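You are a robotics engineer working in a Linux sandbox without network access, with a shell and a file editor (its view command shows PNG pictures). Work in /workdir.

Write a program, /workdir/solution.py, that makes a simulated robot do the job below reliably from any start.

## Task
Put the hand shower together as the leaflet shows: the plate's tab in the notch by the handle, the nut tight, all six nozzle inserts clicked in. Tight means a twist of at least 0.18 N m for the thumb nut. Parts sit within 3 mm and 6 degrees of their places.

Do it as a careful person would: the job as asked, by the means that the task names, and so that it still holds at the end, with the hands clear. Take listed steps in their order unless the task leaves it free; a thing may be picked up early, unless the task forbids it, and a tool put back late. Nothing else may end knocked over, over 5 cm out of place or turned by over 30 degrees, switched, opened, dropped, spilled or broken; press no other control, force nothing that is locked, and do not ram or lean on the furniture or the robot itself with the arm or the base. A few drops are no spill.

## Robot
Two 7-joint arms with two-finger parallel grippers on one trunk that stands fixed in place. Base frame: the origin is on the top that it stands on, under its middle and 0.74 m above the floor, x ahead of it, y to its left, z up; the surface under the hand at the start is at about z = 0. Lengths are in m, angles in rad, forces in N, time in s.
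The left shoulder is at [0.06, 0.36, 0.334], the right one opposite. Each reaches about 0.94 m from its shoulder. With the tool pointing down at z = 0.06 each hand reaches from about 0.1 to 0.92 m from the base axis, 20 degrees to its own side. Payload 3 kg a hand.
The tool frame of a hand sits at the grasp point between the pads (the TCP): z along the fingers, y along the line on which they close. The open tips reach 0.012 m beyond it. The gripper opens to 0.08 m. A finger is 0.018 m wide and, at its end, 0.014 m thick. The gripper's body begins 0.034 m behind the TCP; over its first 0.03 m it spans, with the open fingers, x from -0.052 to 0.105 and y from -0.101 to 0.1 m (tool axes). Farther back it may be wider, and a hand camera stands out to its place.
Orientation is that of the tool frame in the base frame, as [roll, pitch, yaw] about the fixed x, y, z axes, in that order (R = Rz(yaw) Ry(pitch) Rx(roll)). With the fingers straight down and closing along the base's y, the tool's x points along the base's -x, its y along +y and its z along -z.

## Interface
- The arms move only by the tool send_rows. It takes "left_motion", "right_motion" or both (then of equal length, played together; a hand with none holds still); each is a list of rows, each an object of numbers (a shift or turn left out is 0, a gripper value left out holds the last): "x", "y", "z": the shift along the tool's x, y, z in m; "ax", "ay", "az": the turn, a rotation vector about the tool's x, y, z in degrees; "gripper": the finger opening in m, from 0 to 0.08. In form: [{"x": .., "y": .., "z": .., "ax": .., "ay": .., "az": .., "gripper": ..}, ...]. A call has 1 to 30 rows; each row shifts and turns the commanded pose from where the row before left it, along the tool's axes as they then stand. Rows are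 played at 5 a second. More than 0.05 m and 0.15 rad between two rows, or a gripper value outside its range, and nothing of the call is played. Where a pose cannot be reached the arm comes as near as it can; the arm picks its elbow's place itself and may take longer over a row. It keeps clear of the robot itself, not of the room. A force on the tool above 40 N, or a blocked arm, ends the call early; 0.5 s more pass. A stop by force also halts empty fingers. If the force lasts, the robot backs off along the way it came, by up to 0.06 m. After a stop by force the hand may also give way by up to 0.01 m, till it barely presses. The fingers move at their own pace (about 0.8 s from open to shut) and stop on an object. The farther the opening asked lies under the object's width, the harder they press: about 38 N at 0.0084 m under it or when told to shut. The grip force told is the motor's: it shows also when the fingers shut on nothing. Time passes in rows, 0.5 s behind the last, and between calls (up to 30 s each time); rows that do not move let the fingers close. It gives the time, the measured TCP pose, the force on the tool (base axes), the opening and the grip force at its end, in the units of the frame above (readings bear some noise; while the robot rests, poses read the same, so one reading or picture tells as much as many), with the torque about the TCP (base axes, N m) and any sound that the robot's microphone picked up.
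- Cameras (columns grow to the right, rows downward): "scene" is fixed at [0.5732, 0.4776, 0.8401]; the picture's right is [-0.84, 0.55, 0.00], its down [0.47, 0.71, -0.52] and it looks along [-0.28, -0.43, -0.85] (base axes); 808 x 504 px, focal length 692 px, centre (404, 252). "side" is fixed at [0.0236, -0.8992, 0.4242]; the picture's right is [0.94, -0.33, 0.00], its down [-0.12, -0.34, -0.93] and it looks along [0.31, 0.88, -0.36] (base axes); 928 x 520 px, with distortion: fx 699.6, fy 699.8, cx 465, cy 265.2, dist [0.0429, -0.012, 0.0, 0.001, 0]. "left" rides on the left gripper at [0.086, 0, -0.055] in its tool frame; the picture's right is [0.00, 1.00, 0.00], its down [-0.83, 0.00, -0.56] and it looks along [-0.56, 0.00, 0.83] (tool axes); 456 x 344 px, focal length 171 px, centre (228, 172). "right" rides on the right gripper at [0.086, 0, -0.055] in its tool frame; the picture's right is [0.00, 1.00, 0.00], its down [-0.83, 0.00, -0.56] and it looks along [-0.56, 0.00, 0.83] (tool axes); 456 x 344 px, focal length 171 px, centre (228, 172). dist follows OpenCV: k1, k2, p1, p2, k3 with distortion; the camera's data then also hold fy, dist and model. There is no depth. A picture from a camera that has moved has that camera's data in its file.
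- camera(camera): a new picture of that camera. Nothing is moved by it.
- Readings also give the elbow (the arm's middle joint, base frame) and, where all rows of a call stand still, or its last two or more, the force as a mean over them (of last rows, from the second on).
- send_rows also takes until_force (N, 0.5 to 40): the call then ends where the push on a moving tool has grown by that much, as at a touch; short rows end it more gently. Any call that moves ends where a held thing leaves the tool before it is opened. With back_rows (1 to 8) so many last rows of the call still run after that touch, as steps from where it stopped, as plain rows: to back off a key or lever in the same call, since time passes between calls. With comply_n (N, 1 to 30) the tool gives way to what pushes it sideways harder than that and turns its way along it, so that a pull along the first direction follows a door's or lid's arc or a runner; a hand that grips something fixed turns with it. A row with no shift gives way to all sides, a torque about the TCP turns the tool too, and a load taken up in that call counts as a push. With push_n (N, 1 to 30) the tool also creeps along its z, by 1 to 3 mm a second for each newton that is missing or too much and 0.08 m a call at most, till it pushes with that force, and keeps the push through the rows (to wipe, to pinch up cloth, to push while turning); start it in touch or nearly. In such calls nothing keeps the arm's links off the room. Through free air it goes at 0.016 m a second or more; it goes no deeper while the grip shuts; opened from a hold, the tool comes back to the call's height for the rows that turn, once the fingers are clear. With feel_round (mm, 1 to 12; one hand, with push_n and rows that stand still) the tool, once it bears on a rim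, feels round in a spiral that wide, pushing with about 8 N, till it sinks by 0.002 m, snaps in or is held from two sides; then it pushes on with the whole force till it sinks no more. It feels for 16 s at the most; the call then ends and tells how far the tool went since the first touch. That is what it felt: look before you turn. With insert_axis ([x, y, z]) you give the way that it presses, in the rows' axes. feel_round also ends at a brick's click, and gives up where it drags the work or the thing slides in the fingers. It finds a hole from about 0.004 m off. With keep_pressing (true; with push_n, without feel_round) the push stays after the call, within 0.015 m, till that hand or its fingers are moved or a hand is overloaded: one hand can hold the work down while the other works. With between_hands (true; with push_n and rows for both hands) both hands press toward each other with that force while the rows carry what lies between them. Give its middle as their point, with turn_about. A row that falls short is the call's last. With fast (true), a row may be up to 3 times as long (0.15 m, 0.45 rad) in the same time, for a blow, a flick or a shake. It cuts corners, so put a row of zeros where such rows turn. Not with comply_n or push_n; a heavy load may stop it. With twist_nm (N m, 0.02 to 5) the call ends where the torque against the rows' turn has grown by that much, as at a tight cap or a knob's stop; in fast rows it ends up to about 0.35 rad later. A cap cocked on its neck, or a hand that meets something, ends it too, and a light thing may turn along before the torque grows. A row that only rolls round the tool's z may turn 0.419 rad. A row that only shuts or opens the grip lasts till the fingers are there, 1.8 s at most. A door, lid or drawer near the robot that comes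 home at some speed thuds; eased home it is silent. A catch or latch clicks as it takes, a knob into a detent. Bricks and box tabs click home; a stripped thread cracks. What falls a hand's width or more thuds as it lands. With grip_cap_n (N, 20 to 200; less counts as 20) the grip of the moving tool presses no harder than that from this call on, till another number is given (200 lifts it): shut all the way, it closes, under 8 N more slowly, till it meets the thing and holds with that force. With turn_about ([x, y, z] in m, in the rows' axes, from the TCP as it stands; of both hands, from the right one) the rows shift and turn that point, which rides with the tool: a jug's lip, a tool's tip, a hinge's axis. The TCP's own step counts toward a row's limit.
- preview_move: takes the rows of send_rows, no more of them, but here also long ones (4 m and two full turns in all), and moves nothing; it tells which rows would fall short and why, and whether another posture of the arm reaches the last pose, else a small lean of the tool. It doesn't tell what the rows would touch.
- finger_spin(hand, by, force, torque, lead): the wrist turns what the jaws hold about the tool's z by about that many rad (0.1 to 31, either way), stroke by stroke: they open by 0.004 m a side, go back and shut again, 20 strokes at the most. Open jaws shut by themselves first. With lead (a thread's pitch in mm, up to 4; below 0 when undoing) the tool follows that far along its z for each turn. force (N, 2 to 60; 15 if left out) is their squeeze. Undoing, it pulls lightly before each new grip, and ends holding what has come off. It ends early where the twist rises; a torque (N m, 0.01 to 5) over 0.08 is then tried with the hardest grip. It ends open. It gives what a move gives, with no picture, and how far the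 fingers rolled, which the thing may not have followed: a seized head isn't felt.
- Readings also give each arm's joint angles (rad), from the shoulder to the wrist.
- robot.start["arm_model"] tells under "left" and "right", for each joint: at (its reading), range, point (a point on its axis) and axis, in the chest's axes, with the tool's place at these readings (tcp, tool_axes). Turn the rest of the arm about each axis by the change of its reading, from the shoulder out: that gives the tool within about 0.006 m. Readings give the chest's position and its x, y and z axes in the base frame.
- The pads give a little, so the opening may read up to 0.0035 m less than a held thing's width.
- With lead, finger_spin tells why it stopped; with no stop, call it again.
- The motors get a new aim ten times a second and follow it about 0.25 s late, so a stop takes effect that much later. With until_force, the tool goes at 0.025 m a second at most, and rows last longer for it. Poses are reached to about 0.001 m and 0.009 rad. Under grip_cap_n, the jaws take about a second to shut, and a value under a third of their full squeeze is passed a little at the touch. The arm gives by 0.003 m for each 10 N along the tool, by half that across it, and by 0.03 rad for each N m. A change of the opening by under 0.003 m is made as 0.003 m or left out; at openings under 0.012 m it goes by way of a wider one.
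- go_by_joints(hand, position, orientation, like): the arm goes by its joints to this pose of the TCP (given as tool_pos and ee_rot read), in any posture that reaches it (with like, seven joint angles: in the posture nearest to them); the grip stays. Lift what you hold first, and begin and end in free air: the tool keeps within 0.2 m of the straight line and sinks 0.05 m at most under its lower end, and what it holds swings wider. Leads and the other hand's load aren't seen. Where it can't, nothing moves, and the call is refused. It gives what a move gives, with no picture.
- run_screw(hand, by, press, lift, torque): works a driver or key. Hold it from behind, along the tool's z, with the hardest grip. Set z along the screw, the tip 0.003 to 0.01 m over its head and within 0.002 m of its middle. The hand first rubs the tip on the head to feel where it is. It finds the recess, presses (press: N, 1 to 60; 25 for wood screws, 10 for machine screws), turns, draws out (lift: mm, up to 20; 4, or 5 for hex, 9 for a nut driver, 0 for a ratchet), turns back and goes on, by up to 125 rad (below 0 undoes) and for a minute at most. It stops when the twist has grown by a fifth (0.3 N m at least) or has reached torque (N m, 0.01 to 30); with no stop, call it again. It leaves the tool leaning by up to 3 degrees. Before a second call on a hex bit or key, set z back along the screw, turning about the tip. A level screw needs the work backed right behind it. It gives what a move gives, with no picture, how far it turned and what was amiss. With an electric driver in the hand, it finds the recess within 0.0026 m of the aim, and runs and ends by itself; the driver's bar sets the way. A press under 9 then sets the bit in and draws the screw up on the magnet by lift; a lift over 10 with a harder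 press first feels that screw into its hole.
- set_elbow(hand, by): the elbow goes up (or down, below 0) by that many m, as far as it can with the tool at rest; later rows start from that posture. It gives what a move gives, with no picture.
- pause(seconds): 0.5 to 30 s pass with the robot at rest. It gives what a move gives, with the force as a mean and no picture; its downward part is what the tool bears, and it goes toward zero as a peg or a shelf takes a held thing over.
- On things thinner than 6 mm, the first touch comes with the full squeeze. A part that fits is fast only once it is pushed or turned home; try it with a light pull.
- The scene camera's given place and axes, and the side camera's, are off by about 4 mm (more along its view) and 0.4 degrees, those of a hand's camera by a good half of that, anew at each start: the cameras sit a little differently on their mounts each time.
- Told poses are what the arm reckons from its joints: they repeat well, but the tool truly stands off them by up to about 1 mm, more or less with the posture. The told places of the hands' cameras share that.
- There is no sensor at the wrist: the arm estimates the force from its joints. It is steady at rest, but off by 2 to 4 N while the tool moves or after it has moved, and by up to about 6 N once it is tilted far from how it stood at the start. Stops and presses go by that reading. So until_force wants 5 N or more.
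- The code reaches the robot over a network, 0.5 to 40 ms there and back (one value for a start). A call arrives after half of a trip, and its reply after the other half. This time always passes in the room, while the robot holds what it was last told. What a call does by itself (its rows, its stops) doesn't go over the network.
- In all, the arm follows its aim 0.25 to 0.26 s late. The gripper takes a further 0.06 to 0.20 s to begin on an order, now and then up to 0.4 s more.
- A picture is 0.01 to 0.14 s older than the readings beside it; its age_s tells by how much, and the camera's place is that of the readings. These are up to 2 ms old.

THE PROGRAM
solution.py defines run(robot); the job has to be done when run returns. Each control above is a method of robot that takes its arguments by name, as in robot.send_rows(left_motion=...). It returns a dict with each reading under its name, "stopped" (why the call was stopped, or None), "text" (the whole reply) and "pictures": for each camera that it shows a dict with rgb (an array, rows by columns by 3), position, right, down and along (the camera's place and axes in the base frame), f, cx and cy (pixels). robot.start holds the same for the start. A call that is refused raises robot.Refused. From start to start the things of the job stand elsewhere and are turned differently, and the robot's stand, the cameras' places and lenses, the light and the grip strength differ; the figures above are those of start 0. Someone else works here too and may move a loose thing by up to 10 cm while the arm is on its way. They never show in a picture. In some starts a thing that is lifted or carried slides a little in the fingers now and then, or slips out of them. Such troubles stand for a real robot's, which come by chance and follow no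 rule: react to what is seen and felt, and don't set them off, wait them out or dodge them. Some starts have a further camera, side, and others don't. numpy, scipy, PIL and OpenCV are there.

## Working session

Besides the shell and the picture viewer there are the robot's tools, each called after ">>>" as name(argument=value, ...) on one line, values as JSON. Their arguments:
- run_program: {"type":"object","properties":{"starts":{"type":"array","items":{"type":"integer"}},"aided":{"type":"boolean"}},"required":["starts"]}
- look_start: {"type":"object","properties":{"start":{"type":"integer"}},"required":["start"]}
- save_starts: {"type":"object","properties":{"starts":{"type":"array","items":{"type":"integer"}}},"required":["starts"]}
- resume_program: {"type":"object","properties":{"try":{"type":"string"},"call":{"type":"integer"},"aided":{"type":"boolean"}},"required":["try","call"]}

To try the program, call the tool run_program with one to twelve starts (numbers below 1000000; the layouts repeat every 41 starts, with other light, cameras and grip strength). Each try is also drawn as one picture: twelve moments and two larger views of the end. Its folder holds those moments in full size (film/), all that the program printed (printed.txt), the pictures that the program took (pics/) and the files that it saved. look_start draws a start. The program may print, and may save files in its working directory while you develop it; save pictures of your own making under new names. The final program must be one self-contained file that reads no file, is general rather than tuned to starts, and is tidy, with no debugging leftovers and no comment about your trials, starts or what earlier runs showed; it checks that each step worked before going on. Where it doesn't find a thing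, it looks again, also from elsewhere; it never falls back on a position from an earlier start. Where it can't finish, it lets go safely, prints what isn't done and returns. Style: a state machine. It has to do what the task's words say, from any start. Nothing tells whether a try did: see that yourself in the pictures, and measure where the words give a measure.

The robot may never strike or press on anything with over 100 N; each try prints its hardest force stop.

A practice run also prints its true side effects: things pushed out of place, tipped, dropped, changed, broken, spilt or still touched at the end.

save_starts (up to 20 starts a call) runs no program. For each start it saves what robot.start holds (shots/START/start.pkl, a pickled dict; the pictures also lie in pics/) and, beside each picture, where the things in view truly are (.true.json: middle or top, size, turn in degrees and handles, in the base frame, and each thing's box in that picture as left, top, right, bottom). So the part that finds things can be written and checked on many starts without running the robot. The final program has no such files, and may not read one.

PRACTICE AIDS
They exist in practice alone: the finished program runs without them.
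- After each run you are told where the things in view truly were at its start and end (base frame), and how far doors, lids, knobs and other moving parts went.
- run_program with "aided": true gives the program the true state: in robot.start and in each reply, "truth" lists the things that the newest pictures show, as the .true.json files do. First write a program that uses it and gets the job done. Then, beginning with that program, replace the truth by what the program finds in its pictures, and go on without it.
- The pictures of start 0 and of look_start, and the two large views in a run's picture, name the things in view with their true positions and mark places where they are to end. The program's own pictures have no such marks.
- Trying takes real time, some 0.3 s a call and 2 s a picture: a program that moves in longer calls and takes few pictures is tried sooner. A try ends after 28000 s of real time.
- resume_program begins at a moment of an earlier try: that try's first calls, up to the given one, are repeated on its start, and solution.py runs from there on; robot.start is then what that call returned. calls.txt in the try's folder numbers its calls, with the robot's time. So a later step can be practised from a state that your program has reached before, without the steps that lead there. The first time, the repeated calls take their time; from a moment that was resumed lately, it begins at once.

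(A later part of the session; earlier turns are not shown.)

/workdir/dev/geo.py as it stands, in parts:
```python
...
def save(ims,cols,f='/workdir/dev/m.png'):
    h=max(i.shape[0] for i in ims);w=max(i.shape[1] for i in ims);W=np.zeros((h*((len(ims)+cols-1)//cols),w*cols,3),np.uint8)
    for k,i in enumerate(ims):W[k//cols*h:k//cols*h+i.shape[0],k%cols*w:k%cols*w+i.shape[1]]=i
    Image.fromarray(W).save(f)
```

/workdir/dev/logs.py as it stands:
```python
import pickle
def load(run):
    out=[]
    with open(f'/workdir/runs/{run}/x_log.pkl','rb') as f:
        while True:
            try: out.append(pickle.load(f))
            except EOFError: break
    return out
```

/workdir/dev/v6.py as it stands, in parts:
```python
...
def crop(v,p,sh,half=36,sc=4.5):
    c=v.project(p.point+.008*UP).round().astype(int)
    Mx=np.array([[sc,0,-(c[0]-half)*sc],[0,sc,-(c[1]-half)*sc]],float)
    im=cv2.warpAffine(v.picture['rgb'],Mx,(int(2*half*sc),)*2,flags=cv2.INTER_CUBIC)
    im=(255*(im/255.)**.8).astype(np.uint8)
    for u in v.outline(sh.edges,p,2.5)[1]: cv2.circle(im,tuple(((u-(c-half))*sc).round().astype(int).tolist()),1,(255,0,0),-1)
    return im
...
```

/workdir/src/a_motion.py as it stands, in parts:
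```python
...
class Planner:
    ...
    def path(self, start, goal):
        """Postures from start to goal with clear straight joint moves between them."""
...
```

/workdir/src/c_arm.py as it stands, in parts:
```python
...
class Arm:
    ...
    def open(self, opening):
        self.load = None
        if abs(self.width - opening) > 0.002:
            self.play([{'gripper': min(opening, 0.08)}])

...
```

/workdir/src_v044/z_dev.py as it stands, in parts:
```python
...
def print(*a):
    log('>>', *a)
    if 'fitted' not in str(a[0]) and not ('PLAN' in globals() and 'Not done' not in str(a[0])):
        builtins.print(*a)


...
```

>>> run_program(starts=[100,101,102,103,104,105,106,107,108,109,110,111], aided=false)

```text
start 100: the program ran to its end; ended at 554 s after 435 calls; force stops 0; side effects: none; picture: runs/045_start100/film.png
truly, at the start (base frame, m): shower body middle [0.238, -0.305, 0.028], turned -93.0 degrees; flow disc middle [0.115, -0.171, 0.005], turned -112.0 degrees; rotor middle [0.21, -0.072, 0.006], turned -108.0 degrees; face plate middle [0.365, -0.056, 0.01], turned -66.0 degrees; spray ring middle [0.18, 0.063, 0.004], turned -91.0 degrees; nozzle insert middle [0.349, -0.425, 0.015], turned -90.0 degrees; nozzle insert middle [0.349, -0.48, 0.015], turned -90.0 degrees; nozzle insert middle [0.349, -0.535, 0.015], turned -90.0 degrees; nozzle insert middle [0.401, -0.425, 0.015], turned -90.0 degrees; nozzle insert middle [0.401, -0.48, 0.015], turned -90.0 degrees; nozzle insert middle [0.401, -0.535, 0.015], turned -90.0 degrees; thumb nut middle [0.118, -0.526, 0.006], turned -60.0 degrees; leaflet middle [0.593, -0.066, 0.133], turned -84.0 degrees
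truly, at the end (base frame, m): shower body middle [0.285, 0.043, 0.028], turned -98.0 degrees; rotor middle [0.295, 0.115, 0.027], turned -158.0 degrees; face plate middle [0.295, 0.112, 0.04], turned -98.0 degrees; spray ring middle [0.296, 0.116, 0.044], turned -166.0 degrees; nozzle insert middle [0.272, 0.085, 0.041], turned 141.0 degrees; nozzle insert middle [0.281, 0.151, 0.041], turned 36.0 degrees; nozzle insert middle [0.333, 0.11, 0.041], turned 66.0 degrees; nozzle insert middle [0.309, 0.08, 0.041], turned -54.0 degrees; nozzle insert middle [0.257, 0.121, 0.041], turned 51.0 degrees; nozzle insert middle [0.318, 0.145, 0.041], turned -54.0 degrees; thumb nut middle [0.295, 0.115, 0.055], turned -65.0 degrees
flow disc fitted
rotor fitted
face plate fitted
spray ring fitted
thumb nut fitted
nozzle insert fitted
nozzle insert fitted
nozzle insert fitted
nozzle insert fitted
nozzle insert fitted
nozzle insert fitted
The hand shower is put together.

start 101: the program ran to its end; ended at 699 s after 509 calls; force stops 0; side effects: none; picture: runs/045_start101/film.png
truly, at the start (base frame, m): shower body middle [0.21, -0.292, 0.028], turned -102.0 degrees; flow disc middle [0.191, -0.048, 0.005], turned -58.0 degrees; rotor middle [0.118, 0.016, 0.006], turned -119.0 degrees; face plate middle [0.332, -0.015, 0.01], turned -92.0 degrees; spray ring middle [0.238, 0.157, 0.004], turned -62.0 degrees; nozzle insert middle [0.349, -0.425, 0.015], turned -90.0 degrees; nozzle insert middle [0.349, -0.48, 0.015], turned -90.0 degrees; nozzle insert middle [0.349, -0.535, 0.015], turned -90.0 degrees; nozzle insert middle [0.401, -0.425, 0.015], turned -90.0 degrees; nozzle insert middle [0.401, -0.48, 0.015], turned -90.0 degrees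; nozzle insert middle [0.401, -0.535, 0.015], turned -90.0 degrees; thumb nut middle [0.218, -0.518, 0.006], turned -88.0 degrees; leaflet middle [0.562, -0.292, 0.133], turned -97.0 degrees
truly, at the end (base frame, m): shower body middle [0.287, 0.04, 0.028], turned -102.0 degrees; rotor middle [0.303, 0.111, 0.027], turned 169.0 degrees; face plate middle [0.302, 0.108, 0.04], turned -101.0 degrees; spray ring middle [0.302, 0.112, 0.044], turned 176.0 degrees; nozzle insert middle [0.34, 0.105, 0.041], turned -100.0 degrees; nozzle insert middle [0.265, 0.119, 0.041], turned -86.0 degrees; nozzle insert middle [0.327, 0.141, 0.041], turned -71.0 degrees; nozzle insert middle [0.315, 0.076, 0.041], turned 34.0 degrees; nozzle insert middle [0.277, 0.083, 0.041], turned -26.0 degrees; nozzle insert middle [0.29, 0.148, 0.041], turned 31.0 degrees; thumb nut middle [0.303, 0.111, 0.055], turned -153.0 degrees; leaflet middle [0.562, -0.292, 0.133], turned -97.0 degrees
flow disc fitted
rotor fitted
face plate fitted
spray ring fitted
pick: no grip on the thumb nut: the fingers are 0.000 apart
pick: the thumb nut is no longer there
thumb nut fitted
nozzle insert fitted
nozzle insert fitted
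nozzle insert fitted
nozzle insert fitted
nozzle insert fitted
nozzle insert fitted
The hand shower is put together.

start 102: the program ran to its end; ended at 605 s after 476 calls; force stops 0; side effects: none; picture: runs/045_start102/film.png
truly, at the start (base frame, m): shower body middle [0.22, -0.237, 0.028], turned -70.0 degrees; flow disc middle [0.102, -0.009, 0.005], turned -71.0 degrees; rotor middle [0.181, 0.059, 0.006], turned -62.0 degrees; face plate middle [0.346, 0.036, 0.01], turned -76.0 degrees; spray ring middle [0.392, 0.197, 0.004], turned -69.0 degrees; nozzle insert middle [0.349, -0.325, 0.015], turned -90.0 degrees; nozzle insert middle [0.349, -0.38, 0.015], turned -90.0 degrees; nozzle insert middle [0.349, -0.435, 0.015], turned -90.0 degrees; nozzle insert middle [0.401, -0.325, 0.015], turned -90.0 degrees; nozzle insert middle [0.401, -0.38, 0.015], turned -90.0 degrees; nozzle insert middle [0.401, -0.435, 0.015], turned -90.0 degrees; thumb nut middle [0.253, -0.489, 0.006], turned -58.0 degrees; leaflet middle [0.573, -0.11, 0.133], turned -100.0 degrees
truly, at the end (base frame, m): shower body middle [0.278, 0.047, 0.028], turned -107.0 degrees; flow disc middle [0.299, 0.117, 0.017], turned -152.0 degrees; rotor middle [0.299, 0.117, 0.027], turned -143.0 degrees; face plate middle [0.299, 0.114, 0.04], turned -106.0 degrees; spray ring middle [0.3, 0.117, 0.044], turned -159.0 degrees; nozzle insert middle [0.327, 0.143, 0.041], turned 103.0 degrees; nozzle insert middle [0.308, 0.08, 0.041], turned 89.0 degrees; nozzle insert middle [0.263, 0.128, 0.041], turned -106.0 degrees; nozzle insert middle [0.291, 0.154, 0.041], turned -45.0 degrees; nozzle insert middle [0.336, 0.106, 0.041], turned -17.0 degrees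; nozzle insert middle [0.272, 0.091, 0.041], turned 30.0 degrees; thumb nut middle [0.299, 0.117, 0.055], turned -140.0 degrees
flow disc fitted
rotor fitted
face plate fitted
spray ring fitted
thumb nut fitted
nozzle insert fitted
nozzle insert fitted
nozzle insert fitted
nozzle insert fitted
nozzle insert fitted
nozzle insert fitted
The hand shower is put together.

start 103: the program ran to its end; ended at 430 s after 353 calls; force stops 0; side effects: none; picture: runs/045_start103/film.png
truly, at the start (base frame, m): shower body middle [0.228, -0.238, 0.028], turned -84.0 degrees; flow disc middle [0.123, -0.022, 0.005], turned -78.0 degrees; rotor middle [0.182, 0.131, 0.006], turned -124.0 degrees; face plate middle [0.35, 0.065, 0.01], turned -65.0 degrees; spray ring middle [0.276, 0.228, 0.004], turned -127.0 degrees; nozzle insert middle [0.349, -0.325, 0.015], turned -90.0 degrees; nozzle insert middle [0.349, -0.38, 0.015], turned -90.0 degrees; nozzle insert middle [0.349, -0.435, 0.015], turned -90.0 degrees; nozzle insert middle [0.401, -0.325, 0.015], turned -90.0 degrees; nozzle insert middle [0.401, -0.38, 0.015], turned -90.0 degrees; nozzle insert middle [0.401, -0.435, 0.015], turned -90.0 degrees; thumb nut middle [0.171, -0.459, 0.006], turned -79.0 degrees; leaflet middle [0.555, -0.091, 0.133], turned -87.0 degrees
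truly, at the end (base frame, m): shower body middle [0.326, 0.175, 0.028], turned 68.0 degrees; face plate middle [0.3, 0.111, 0.04], turned 67.0 degrees; spray ring middle [0.298, 0.108, 0.044], turned 173.0 degrees; nozzle insert middle [0.349, -0.325, 0.015], turned -90.0 degrees; nozzle insert middle [0.349, -0.38, 0.015], turned -90.0 degrees; nozzle insert middle [0.349, -0.435, 0.015], turned -90.0 degrees; nozzle insert middle [0.401, -0.325, 0.015], turned -90.0 degrees; nozzle insert middle [0.401, -0.38, 0.015], turned -90.0 degrees; nozzle insert middle [0.401, -0.435, 0.015], turned -90.0 degrees; thumb nut middle [0.458, 0.206, 0.006], turned 26.0 degrees
put_on_stud: the flow disc left the fingers
the shower head is not in sight
the flow disc is not in its place
the flow disc lay tilted by 0 degrees
flow disc fitted
rotor fitted
face plate fitted
spray ring fitted
the handle is out of reach
slide_body: the left arm finds no way there
slide_body: the left arm finds no way there
slide_body: the left arm finds no way there
slide_body: the left arm finds no way there
slide_body: the left arm finds no way there
slide_body: the left arm finds no way there
slide_body: the left arm finds no way there
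slide_body: the left arm finds no way there
slide_body: the left arm finds no way there
slide_body: the left arm finds no way there
slide_body: the left arm finds no way there
slide_body: the left arm finds no way there
slide_body: the left arm finds no way there
slide_body: the left arm finds no way there
Not done: thumb nut, nozzle insert, nozzle insert, nozzle insert, nozzle insert, nozzle insert, nozzle insert

start 104: the program ran to its end; ended at 578 s after 452 calls; force stops 0; side effects: none; picture: runs/045_start104/film.png
truly, at the start (base frame, m): shower body middle [0.19, -0.191, 0.028], turned -96.0 degrees; flow disc middle [0.161, 0.045, 0.005], turned -130.0 degrees; rotor middle [0.173, 0.146, 0.006], turned -91.0 degrees; face plate middle [0.35, -0.003, 0.01], turned -71.0 degrees; spray ring middle [0.296, 0.161, 0.004], turned -75.0 degrees; nozzle insert middle [0.349, -0.325, 0.015], turned -90.0 degrees; nozzle insert middle [0.349, -0.38, 0.015], turned -90.0 degrees; nozzle insert middle [0.349, -0.435, 0.015], turned -90.0 degrees; nozzle insert middle [0.401, -0.325, 0.015], turned -90.0 degrees; nozzle insert middle [0.401, -0.38, 0.015], turned -90.0 degrees; nozzle insert middle [0.401, -0.435, 0.015], turned -90.0 degrees; thumb nut middle [0.186, -0.366, 0.006], turned -73.0 degrees; leaflet middle [0.571, -0.022, 0.133], turned -82.0 degrees
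truly, at the end (base frame, m): shower body middle [0.275, 0.045, 0.028], turned -113.0 degrees; flow disc middle [0.304, 0.112, 0.017], turned -145.0 degrees; rotor middle [0.304, 0.112, 0.027], turned 71.0 degrees; face plate middle [0.303, 0.109, 0.04], turned -112.0 degrees; spray ring middle [0.304, 0.113, 0.044], turned 151.0 degrees; nozzle insert middle [0.334, 0.136, 0.041], turned 114.0 degrees; nozzle insert middle [0.309, 0.075, 0.041], turned -158.0 degrees; nozzle insert middle [0.269, 0.127, 0.041], turned -111.0 degrees; nozzle insert middle [0.299, 0.15, 0.041], turned 53.0 degrees; nozzle insert middle [0.339, 0.098, 0.041], turned -53.0 degrees; nozzle insert middle [0.274, 0.089, 0.041], turned 37.0 degrees; thumb nut middle [0.304, 0.112, 0.055], turned 67.0 degrees
flow disc fitted
rotor fitted
face plate fitted
spray ring fitted
thumb nut fitted
nozzle insert fitted
nozzle insert fitted
nozzle insert fitted
nozzle insert fitted
nozzle insert fitted
nozzle insert fitted
The hand shower is put together.

start 105: the program ran to its end; ended at 525 s after 424 calls; force stops 0; side effects: none; picture: runs/045_start105/film.png
truly, at the start (base frame, m): shower body middle [0.258, -0.279, 0.028], turned -102.0 degrees; flow disc middle [0.405, -0.136, 0.005], turned -112.0 degrees; rotor middle [0.226, 0.035, 0.006], turned -96.0 degrees; face plate middle [0.396, 0.045, 0.01], turned -83.0 degrees; spray ring middle [0.181, 0.103, 0.004], turned -54.0 degrees; nozzle insert middle [0.399, -0.375, 0.015], turned -90.0 degrees; nozzle insert middle [0.399, -0.43, 0.015], turned -90.0 degrees; nozzle insert middle [0.399, -0.485, 0.015], turned -90.0 degrees; nozzle insert middle [0.451, -0.375, 0.015], turned -90.0 degrees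; nozzle insert middle [0.451, -0.43, 0.015], turned -90.0 degrees; nozzle insert middle [0.451, -0.485, 0.015], turned -90.0 degrees; thumb nut middle [0.281, -0.516, 0.006], turned -111.0 degrees; leaflet middle [0.613, -0.199, 0.133], turned -94.0 degrees
truly, at the end (base frame, m): shower body middle [0.298, 0.038, 0.028], turned -97.0 degrees; flow disc middle [0.306, 0.111, 0.017], turned -136.0 degrees; face plate middle [0.306, 0.108, 0.04], turned -96.0 degrees; spray ring middle [0.306, 0.112, 0.044], turned 124.0 degrees; nozzle insert middle [0.322, 0.077, 0.041], turned -9.0 degrees; nozzle insert middle [0.291, 0.146, 0.041], turned 41.0 degrees; nozzle insert middle [0.328, 0.142, 0.041], turned -81.0 degrees; nozzle insert middle [0.344, 0.108, 0.041], turned 69.0 degrees; nozzle insert middle [0.268, 0.115, 0.041], turned 55.0 degrees; nozzle insert middle [0.284, 0.081, 0.041], turned -66.0 degrees; thumb nut middle [0.306, 0.111, 0.055], turned 165.0 degrees
flow disc fitted
rotor fitted
face plate fitted
spray ring fitted
thumb nut fitted
nozzle insert fitted
nozzle insert fitted
nozzle insert fitted
nozzle insert fitted
nozzle insert fitted
nozzle insert fitted
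The hand shower is put together.

start 106: the program ran to its end; ended at 602 s after 468 calls; force stops 0; side effects: none; picture: runs/045_start106/film.png
truly, at the start (base frame, m): shower body middle [0.197, -0.231, 0.028], turned -97.0 degrees; flow disc middle [0.19, -0.021, 0.005], turned -111.0 degrees; rotor middle [0.097, 0.011, 0.006], turned -67.0 degrees; face plate middle [0.348, 0.005, 0.01], turned -83.0 degrees; spray ring middle [0.171, 0.17, 0.004], turned -102.0 degrees; nozzle insert middle [0.349, -0.375, 0.015], turned -90.0 degrees; nozzle insert middle [0.349, -0.43, 0.015], turned -90.0 degrees; nozzle insert middle [0.349, -0.485, 0.015], turned -90.0 degrees; nozzle insert middle [0.401, -0.375, 0.015], turned -90.0 degrees; nozzle insert middle [0.401, -0.43, 0.015], turned -90.0 degrees; nozzle insert middle [0.401, -0.485, 0.015], turned -90.0 degrees; thumb nut middle [0.135, -0.475, 0.006], turned -88.0 degrees; leaflet middle [0.58, -0.04, 0.133], turned -79.0 degrees
truly, at the end (base frame, m): shower body middle [0.275, 0.043, 0.028], turned -110.0 degrees; flow disc middle [0.301, 0.111, 0.017], turned -111.0 degrees; face plate middle [0.3, 0.108, 0.04], turned -111.0 degrees; spray ring middle [0.301, 0.112, 0.044], turned 148.0 degrees; nozzle insert middle [0.307, 0.074, 0.041], turned 99.0 degrees; nozzle insert middle [0.265, 0.125, 0.041], turned -114.0 degrees; nozzle insert middle [0.33, 0.136, 0.041], turned -81.0 degrees; nozzle insert middle [0.336, 0.098, 0.041], turned 12.0 degrees; nozzle insert middle [0.272, 0.087, 0.041], turned 52.0 degrees; nozzle insert middle [0.295, 0.149, 0.041], turned -6.0 degrees; thumb nut middle [0.3, 0.112, 0.055], turned -161.0 degrees
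flow disc fitted
rotor fitted
face plate fitted
spray ring fitted
thumb nut fitted
nozzle insert fitted
nozzle insert fitted
nozzle insert fitted
nozzle insert fitted
nozzle insert fitted
nozzle insert fitted
The hand shower is put together.

start 107: the program ran to its end; ended at 549 s after 432 calls; force stops 0; side effects: none; picture: runs/045_start107/film.png
truly, at the start (base frame, m): shower body middle [0.245, -0.287, 0.028], turned -99.0 degrees; flow disc middle [0.209, -0.099, 0.005], turned -100.0 degrees; rotor middle [0.311, 0.051, 0.006], turned -66.0 degrees; face plate middle [0.346, -0.062, 0.01], turned -81.0 degrees; spray ring middle [0.221, 0.038, 0.004], turned -60.0 degrees; nozzle insert middle [0.349, -0.425, 0.015], turned -90.0 degrees; nozzle insert middle [0.349, -0.48, 0.015], turned -90.0 degrees; nozzle insert middle [0.349, -0.535, 0.015], turned -90.0 degrees; nozzle insert middle [0.401, -0.425, 0.015], turned -90.0 degrees; nozzle insert middle [0.401, -0.48, 0.015], turned -90.0 degrees; nozzle insert middle [0.401, -0.535, 0.015], turned -90.0 degrees; thumb nut middle [0.108, -0.515, 0.006], turned -62.0 degrees; leaflet middle [0.559, -0.243, 0.133], turned -95.0 degrees
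truly, at the end (base frame, m): shower body middle [0.287, 0.043, 0.028], turned -101.0 degrees; face plate middle [0.3, 0.111, 0.04], turned -100.0 degrees; spray ring middle [0.3, 0.115, 0.044], turned -108.0 degrees; nozzle insert middle [0.263, 0.122, 0.041], turned -70.0 degrees; nozzle insert middle [0.325, 0.144, 0.041], turned 65.0 degrees; nozzle insert middle [0.313, 0.079, 0.041], turned -14.0 degrees; nozzle insert middle [0.276, 0.086, 0.041], turned -53.0 degrees; nozzle insert middle [0.287, 0.151, 0.041], turned -32.0 degrees; nozzle insert middle [0.338, 0.108, 0.041], turned 64.0 degrees; thumb nut middle [0.301, 0.114, 0.055], turned -61.0 degrees
flow disc fitted
rotor fitted
face plate fitted
spray ring fitted
thumb nut fitted
nozzle insert fitted
nozzle insert fitted
nozzle insert fitted
nozzle insert fitted
nozzle insert fitted
nozzle insert fitted
The hand shower is put together.

start 108: the program ran to its end; ended at 573 s after 439 calls; force stops 0; side effects: none; picture: runs/045_start108/film.png
truly, at the start (base frame, m): shower body middle [0.223, -0.307, 0.028], turned -88.0 degrees; flow disc middle [0.177, -0.118, 0.005], turned -105.0 degrees; rotor middle [0.185, 0.05, 0.006], turned -53.0 degrees; face plate middle [0.393, -0.088, 0.01], turned -34.0 degrees; spray ring middle [0.215, 0.118, 0.004], turned -115.0 degrees; nozzle insert middle [0.349, -0.425, 0.015], turned -90.0 degrees; nozzle insert middle [0.349, -0.48, 0.015], turned -90.0 degrees; nozzle insert middle [0.349, -0.535, 0.015], turned -90.0 degrees; nozzle insert middle [0.401, -0.425, 0.015], turned -90.0 degrees; nozzle insert middle [0.401, -0.48, 0.015], turned -90.0 degrees; nozzle insert middle [0.401, -0.535, 0.015], turned -90.0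 degrees; thumb nut middle [0.125, -0.463, 0.006], turned -75.0 degrees; leaflet middle [0.613, -0.099, 0.133], turned -89.0 degrees
truly, at the end (base frame, m): shower body middle [0.29, 0.04, 0.028], turned -99.0 degrees; rotor middle [0.301, 0.112, 0.027], turned 73.0 degrees; face plate middle [0.301, 0.109, 0.04], turned -99.0 degrees; spray ring middle [0.302, 0.112, 0.044], turned 127.0 degrees; nozzle insert middle [0.264, 0.118, 0.041], turned -98.0 degrees; nozzle insert middle [0.325, 0.142, 0.041], turned -71.0 degrees; nozzle insert middle [0.316, 0.077, 0.041], turned -12.0 degrees; nozzle insert middle [0.278, 0.083, 0.041], turned 51.0 degrees; nozzle insert middle [0.288, 0.148, 0.041], turned 22.0 degrees; nozzle insert middle [0.339, 0.107, 0.041], turned 67.0 degrees; thumb nut middle [0.301, 0.112, 0.055], turned -127.0 degrees
flow disc fitted
rotor fitted
face plate fitted
spray ring fitted
thumb nut fitted
nozzle insert fitted
nozzle insert fitted
nozzle insert fitted
nozzle insert fitted
nozzle insert fitted
nozzle insert fitted
The hand shower is put together.

start 109: the program ran to its end; ended at 602 s after 449 calls; force stops 0; side effects: none; picture: runs/045_start109/film.png
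truly, at the start (base frame, m): shower body middle [0.208, -0.148, 0.028], turned -66.0 degrees; flow disc middle [0.25, 0.041, 0.005], turned -85.0 degrees; rotor middle [0.234, 0.231, 0.006], turned -74.0 degrees; face plate middle [0.339, 0.154, 0.01], turned -85.0 degrees; spray ring middle [0.266, 0.309, 0.004], turned -93.0 degrees; nozzle insert middle [0.349, -0.225, 0.015], turned -90.0 degrees; nozzle insert middle [0.349, -0.28, 0.015], turned -90.0 degrees; nozzle insert middle [0.349, -0.335, 0.015], turned -90.0 degrees; nozzle insert middle [0.401, -0.225, 0.015], turned -90.0 degrees; nozzle insert middle [0.401, -0.28, 0.015], turned -90.0 degrees; nozzle insert middle [0.401, -0.335, 0.015], turned -90.0 degrees; thumb nut middle [0.255, -0.341, 0.006], turned -76.0 degrees; leaflet middle [0.58, 0.049, 0.133], turned -85.0 degrees
truly, at the end (base frame, m): shower body middle [0.27, 0.046, 0.028], turned -118.0 degrees; flow disc middle [0.303, 0.11, 0.017], turned -150.0 degrees; rotor middle [0.303, 0.111, 0.027], turned 56.0 degrees; face plate middle [0.302, 0.108, 0.04], turned -118.0 degrees; spray ring middle [0.304, 0.111, 0.044], turned 26.0 degrees; nozzle insert middle [0.336, 0.131, 0.041], turned -148.0 degrees; nozzle insert middle [0.305, 0.073, 0.041], turned -178.0 degrees; nozzle insert middle [0.27, 0.129, 0.041], turned -132.0 degrees; nozzle insert middle [0.302, 0.149, 0.041], turned -28.0 degrees; nozzle insert middle [0.337, 0.093, 0.041], turned -13.0 degrees; nozzle insert middle [0.271, 0.091, 0.041], turned -72.0 degrees; thumb nut middle [0.304, 0.111, 0.055], turned -180.0 degrees
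flow disc fitted
rotor fitted
face plate fitted
spray ring fitted
thumb nut fitted
nozzle insert fitted
nozzle insert fitted
nozzle insert fitted
nozzle insert fitted
nozzle insert fitted
nozzle insert fitted
The hand shower is put together.

start 110: the program ran to its end; ended at 588 s after 460 calls; force stops 0; side effects: none; picture: runs/045_start110/film.png
truly, at the start (base frame, m): shower body middle [0.246, -0.316, 0.028], turned -95.0 degrees; flow disc middle [0.138, -0.076, 0.005], turned -115.0 degrees; rotor middle [0.249, -0.118, 0.006], turned -128.0 degrees; face plate middle [0.349, -0.032, 0.01], turned -100.0 degrees; spray ring middle [0.168, 0.09, 0.004], turned -117.0 degrees; nozzle insert middle [0.349, -0.425, 0.015], turned -90.0 degrees; nozzle insert middle [0.349, -0.48, 0.015], turned -90.0 degrees; nozzle insert middle [0.349, -0.535, 0.015], turned -90.0 degrees; nozzle insert middle [0.401, -0.425, 0.015], turned -90.0 degrees; nozzle insert middle [0.401, -0.48, 0.015], turned -90.0 degrees; nozzle insert middle [0.401, -0.535, 0.015], turned -90.0 degrees; thumb nut middle [0.115, -0.481, 0.006], turned -87.0 degrees; leaflet middle [0.564, -0.233, 0.133], turned -84.0 degrees
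truly, at the end (base frame, m): shower body middle [0.292, 0.043, 0.028], turned -95.0 degrees; flow disc middle [0.299, 0.115, 0.017], turned 48.0 degrees; rotor middle [0.299, 0.115, 0.027], turned -90.0 degrees; face plate middle [0.298, 0.112, 0.04], turned -95.0 degrees; spray ring middle [0.299, 0.115, 0.044], turned 138.0 degrees; nozzle insert middle [0.336, 0.112, 0.041], turned -95.0 degrees; nozzle insert middle [0.261, 0.119, 0.041], turned 55.0 degrees; nozzle insert middle [0.32, 0.147, 0.041], turned -68.0 degrees; nozzle insert middle [0.315, 0.081, 0.041], turned -20.0 degrees; nozzle insert middle [0.277, 0.084, 0.041], turned -66.0 degrees; nozzle insert middle [0.283, 0.15, 0.041], turned 11.0 degrees; thumb nut middle [0.299, 0.115, 0.055], turned -95.0 degrees
flow disc fitted
rotor fitted
pick: the face plate is no longer there
face plate fitted
spray ring fitted
thumb nut fitted
nozzle insert fitted
nozzle insert fitted
nozzle insert fitted
nozzle insert fitted
nozzle insert fitted
nozzle insert fitted
The hand shower is put together.

start 111: the program ran to its end; ended at 566 s after 437 calls; force stops 0; side effects: none; picture: runs/045_start111/film.png
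truly, at the start (base frame, m): shower body middle [0.307, -0.302, 0.028], turned -91.0 degrees; flow disc middle [0.325, -0.112, 0.005], turned -71.0 degrees; rotor middle [0.161, 0.087, 0.006], turned -103.0 degrees; face plate middle [0.395, 0.033, 0.01], turned -70.0 degrees; spray ring middle [0.232, 0.05, 0.004], turned -51.0 degrees; nozzle insert middle [0.399, -0.375, 0.015], turned -90.0 degrees; nozzle insert middle [0.399, -0.43, 0.015], turned -90.0 degrees; nozzle insert middle [0.399, -0.485, 0.015], turned -90.0 degrees; nozzle insert middle [0.451, -0.375, 0.015], turned -90.0 degrees; nozzle insert middle [0.451, -0.43, 0.015], turned -90.0 degrees; nozzle insert middle [0.451, -0.485, 0.015], turned -90.0 degrees; thumb nut middle [0.18, -0.413, 0.006], turned -123.0 degrees; leaflet middle [0.62, -0.094, 0.133], turned -80.0 degrees
truly, at the end (base frame, m): shower body middle [0.301, 0.037, 0.028], turned -89.0 degrees; flow disc middle [0.3, 0.11, 0.017], turned -67.0 degrees; rotor middle [0.3, 0.11, 0.027], turned 170.0 degrees; face plate middle [0.301, 0.107, 0.04], turned -89.0 degrees; spray ring middle [0.301, 0.11, 0.044], turned 9.0 degrees; nozzle insert middle [0.32, 0.078, 0.041], turned -98.0 degrees; nozzle insert middle [0.281, 0.143, 0.041], turned 67.0 degrees; nozzle insert middle [0.319, 0.144, 0.041], turned -74.0 degrees; nozzle insert middle [0.338, 0.111, 0.041], turned 57.0 degrees; nozzle insert middle [0.282, 0.077, 0.041], turned -86.0 degrees; nozzle insert middle [0.263, 0.11, 0.041], turned 78.0 degrees; thumb nut middle [0.3, 0.11, 0.055], turned -154.0 degrees
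flow disc fitted
rotor fitted
face plate fitted
spray ring fitted
thumb nut fitted
nozzle insert fitted
nozzle insert fitted
nozzle insert fitted
nozzle insert fitted
nozzle insert fitted
nozzle insert fitted
The hand shower is put together.
```

View /workdir/runs/045_start103/film.png

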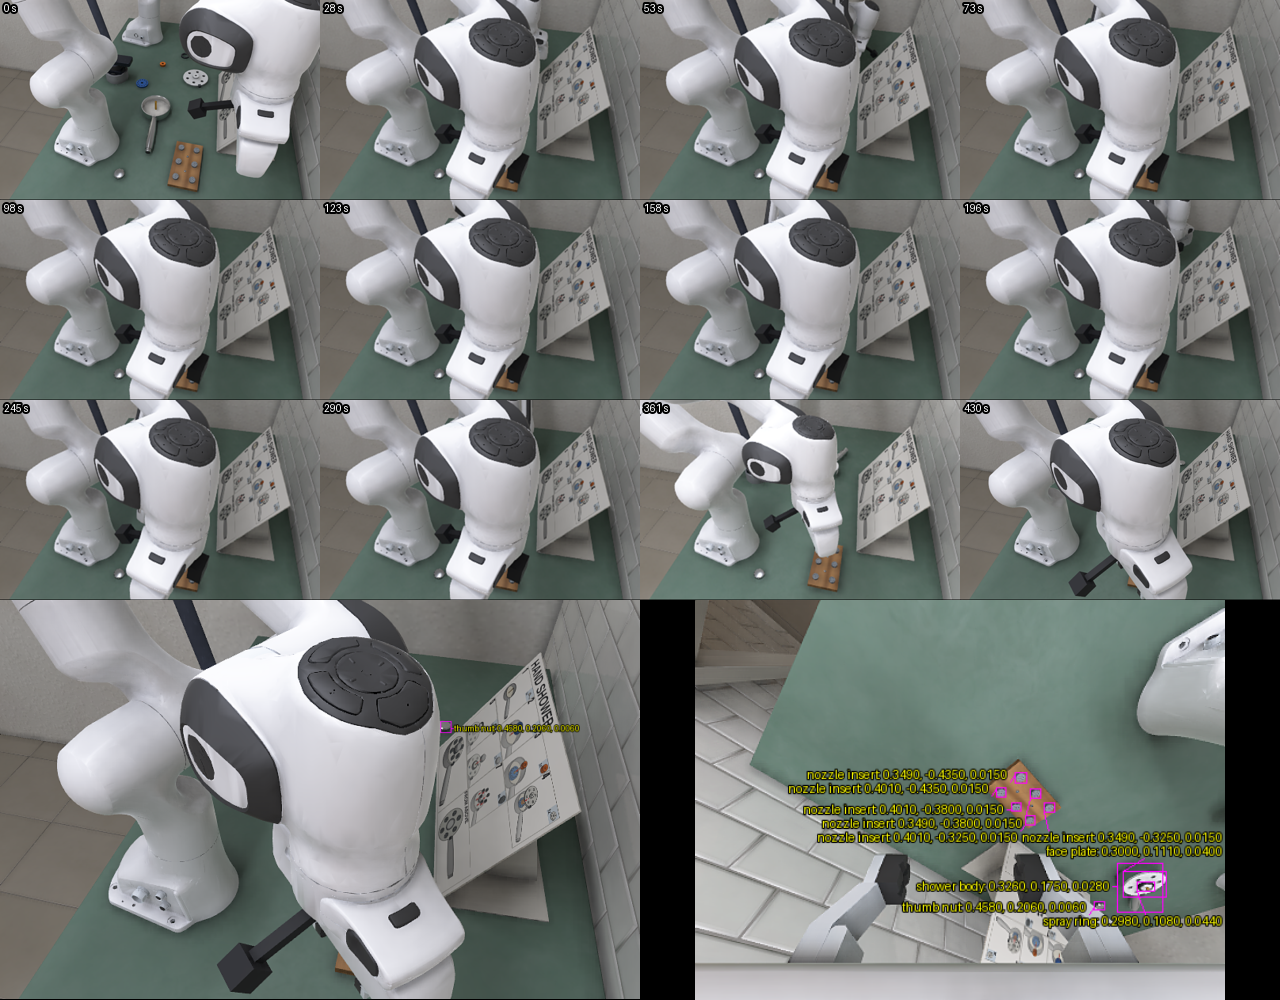

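```bash
cd /workdir; ls runs/045_start103/pics | head -80 | tr '\n' ' '; sed -n 20,75p runs/045_start103/calls.txt | cut -c1-170; grep -n "def pic_view" -A14 dev/vis.py
```

```text
000_left.json 000_left.png 000_right.json 000_right.png 000_scene.json 000_scene.png 000_side.json 000_side.png 008_left.json 008_left.png 010_left.json 010_left.png 014_left.json 014_left.png 016_left.json 016_left.png 019_left.json 019_left.png 021_left.json 021_left.png 023_left.json 023_left.png 028_left.json 028_left.png 033_left.json 033_left.png 053_left.json 053_left.png 063_left.json 063_left.png 072_left.json 072_left.png 076_left.json 076_left.png 079_left.json 079_left.png 081_left.json 081_left.png 084_left.json 084_left.png 089_left.json 089_left.png 092_left.json 092_left.png 096_left.json 096_left.png 098_left.json 098_left.png 102_left.json 102_left.png 109_left.json 109_left.png 111_left.json 111_left.png 114_left.json 114_left.png 119_left.json 119_left.png 121_left.json 121_left.png 123_left.json 123_left.png 125_left.json 125_left.png 127_left.json 127_left.png 131_left.json 131_left.png 134_left.json 134_left.png 138_left.json 138_left.png 141_left.json 141_left.png 148_left.json 148_left.png 167_left.json 167_left.png 169_left.json 169_left.png 20 25.4 s camera
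21 27.5 s go_by_joints
22 29.5 s go_by_joints
23 31.4 s go_by_joints
24 31.4 s camera
25 32.5 s send_rows
26 35.1 s go_by_joints
27 35.1 s preview_move
28 35.1 s camera
29 36.0 s send_rows
30 37.5 s send_rows
31 38.1 s send_rows
32 40.2 s send_rows
33 41.9 s send_rows
34 43.8 s send_rows
35 44.9 s send_rows
36 47.4 s go_by_joints
37 47.4 s preview_move
38 49.0 s send_rows
39 52.4 s send_rows
40 53.2 s send_rows
41 54.5 s send_rows
42 55.5 s send_rows
43 56.7 s go_by_joints
44 56.7 s preview_move
45 56.7 s camera
46 57.6 s send_rows
47 59.7 s send_rows
48 61.3 s send_rows
49 63.2 s send_rows
50 64.5 s send_rows
51 66.9 s go_by_joints
52 66.9 s preview_move
53 66.9 s camera
54 68.8 s send_rows
55 69.5 s send_rows
56 70.2 s send_rows
57 70.9 s send_rows
58 72.9 s send_rows
59 73.8 s send_rows
60 74.9 s go_by_joints
61 74.9 s camera
62 77.1 s go_by_joints
63 79.1 s go_by_joints
64 79.1 s camera
65 80.2 s go_by_joints
66 81.4 s go_by_joints
67 81.4 s camera
68 82.9 s go_by_joints
69 82.9 s camera
70 85.8 s go_by_joints
71 85.8 s camera
72 87.8 s go_by_joints
73 89.8 s go_by_joints
74 91.7 s go_by_joints
75 91.7 s camera
33:def pic_view(run,n,hand='right',mount=np.zeros(6)):
34-    import json
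35-    from PIL import Image
36-    f=f'/workdir/runs/{run}/pics/{n:03d}_{hand}'
37-    d=json.load(open(f+'.json'));d={k:np.array(v) if isinstance(v,list) else v for k,v in d.items()}
38-    d['rgb']=np.array(Image.open(f+'.png').convert('RGB'))
39-    return View(d,mount)
```

```bash
cd /workdir; cat > dev/sheet.py <<'E'
import sys,glob,os,json
from PIL import Image,ImageDraw
run=sys.argv[1];a,b=int(sys.argv[2]),int(sys.argv[3]);cols=int(sys.argv[4]) if len(sys.argv)>4 else 5
fs=[f for f in sorted(glob.glob(f'/workdir/runs/{run}/pics/*.png')) if a<=int(os.path.basename(f)[:3])<=b and int(os.path.basename(f)[:3])>0]
w=1500//cols;h=int(w*230/456);im=Image.new('RGB',(w*cols,h*((len(fs)+cols-1)//cols)))
for k,f in enumerate(fs):
    p=Image.open(f).convert('RGB').crop((0,0,456,230)).resize((w,h),Image.LANCZOS);d=json.load(open(f[:-3]+'json'))
    ImageDraw.Draw(p).text((2,2),os.path.basename(f)[:5]+' %.2f %.2f %.2f'%tuple(d['position']),fill=(255,255,0));im.paste(p,(k%cols*w,k//cols*h))
im.save('/workdir/dev/m.png');print(len(fs),im.size)
E
python3 dev/sheet.py 045_start103 8 200
```

```text
40 (1500, 1208)
```

View /workdir/dev/m.png

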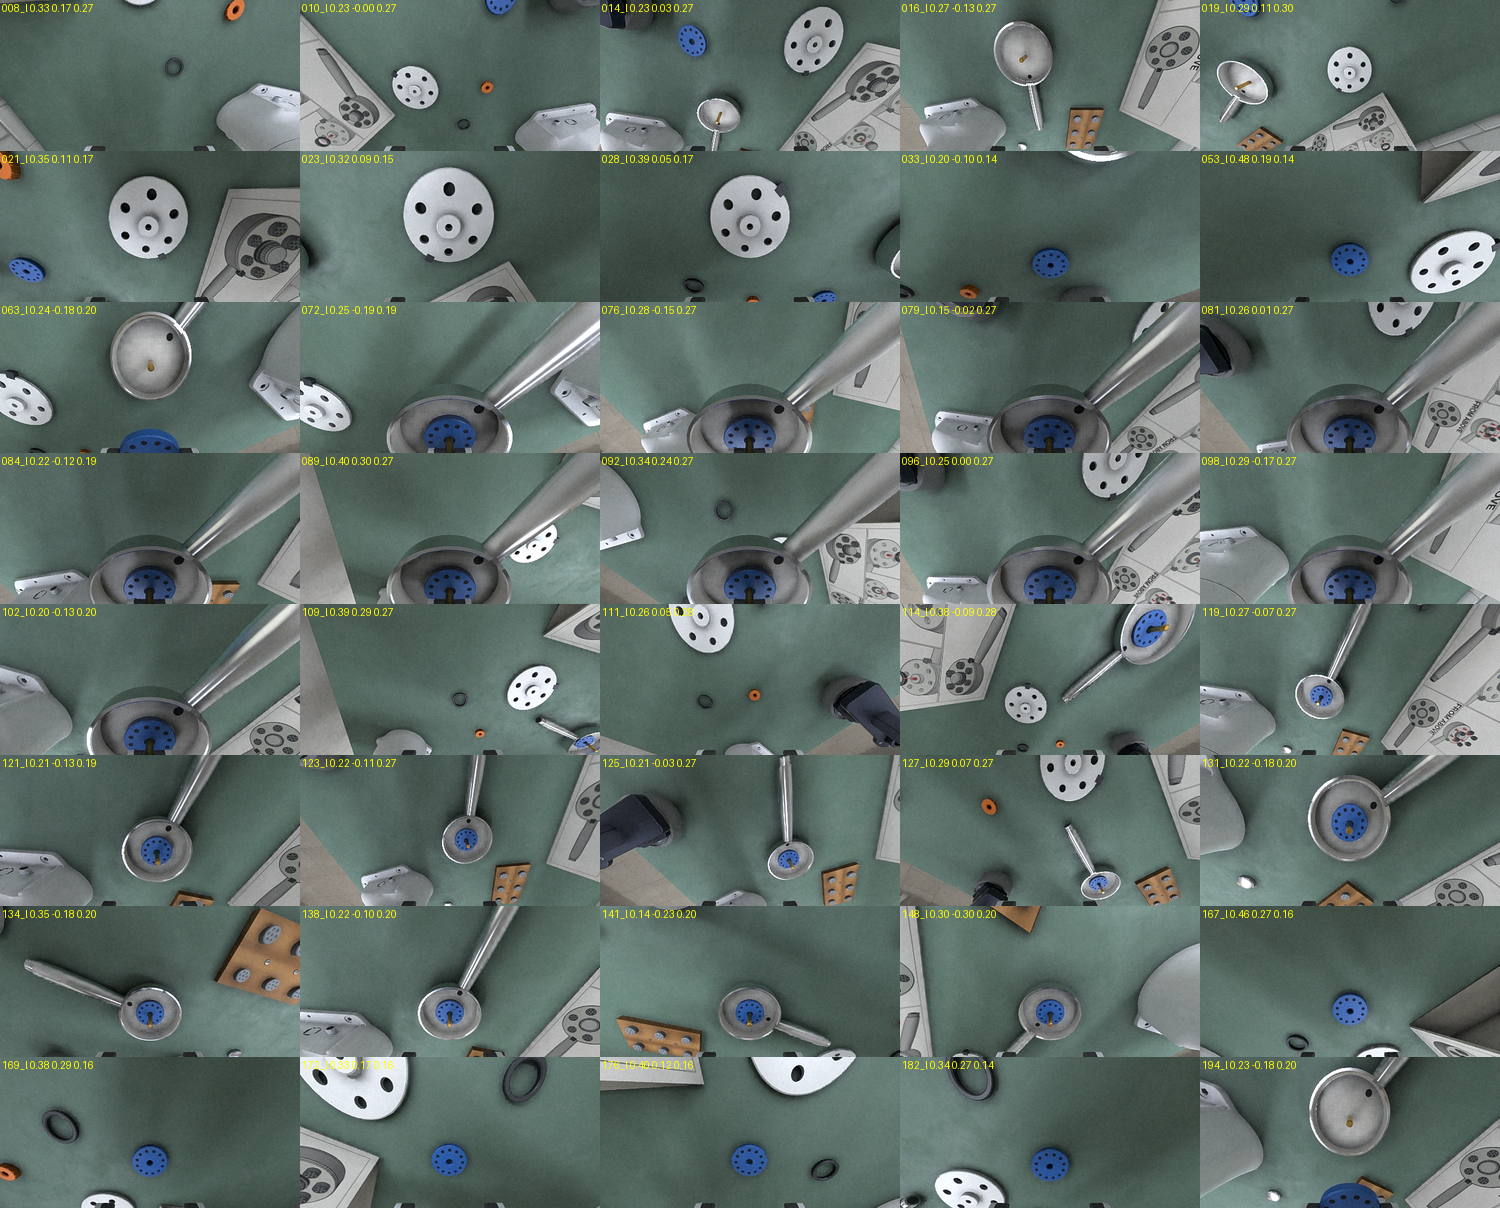

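```bash
cd /workdir; sed -n 300,360p runs/045_start103/calls.txt | tr '\n' ';' | cut -c1-1500; echo; python3 dev/sheet.py 045_start103 320 500 5
```

```text
300 372.4 s camera;301 373.3 s send_rows;302 374.0 s send_rows;303 376.1 s send_rows;304 377.7 s send_rows;305 379.4 s send_rows;306 380.5 s send_rows;307 382.6 s go_by_joints;308 384.2 s go_by_joints;309 386.4 s go_by_joints;310 388.3 s go_by_joints;311 388.3 s preview_move;312 389.4 s send_rows;313 392.7 s send_rows;314 393.6 s send_rows;315 394.9 s send_rows;316 397.5 s go_by_joints;317 397.5 s camera;318 398.4 s send_rows;319 400.5 s go_by_joints;320 402.4 s go_by_joints;321 404.8 s go_by_joints;322 404.8 s camera;323 405.8 s send_rows;324 407.9 s go_by_joints;325 407.9 s camera;326 409.2 s go_by_joints;327 409.2 s camera;328 410.5 s go_by_joints;329 410.5 s camera;330 411.6 s go_by_joints;331 411.6 s camera;332 413.0 s go_by_joints;333 413.0 s camera;334 414.6 s go_by_joints;335 414.6 s camera;336 416.6 s go_by_joints;337 416.6 s camera;338 418.2 s go_by_joints;339 418.2 s camera;340 419.8 s go_by_joints;341 419.8 s camera;342 420.9 s go_by_joints;343 420.9 s camera;344 422.2 s go_by_joints;345 422.2 s camera;346 424.0 s go_by_joints;347 424.0 s camera;348 425.6 s go_by_joints;349 425.6 s camera;350 428.4 s go_by_joints;351 429.9 s go_by_joints;

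21 (1500, 755)
```

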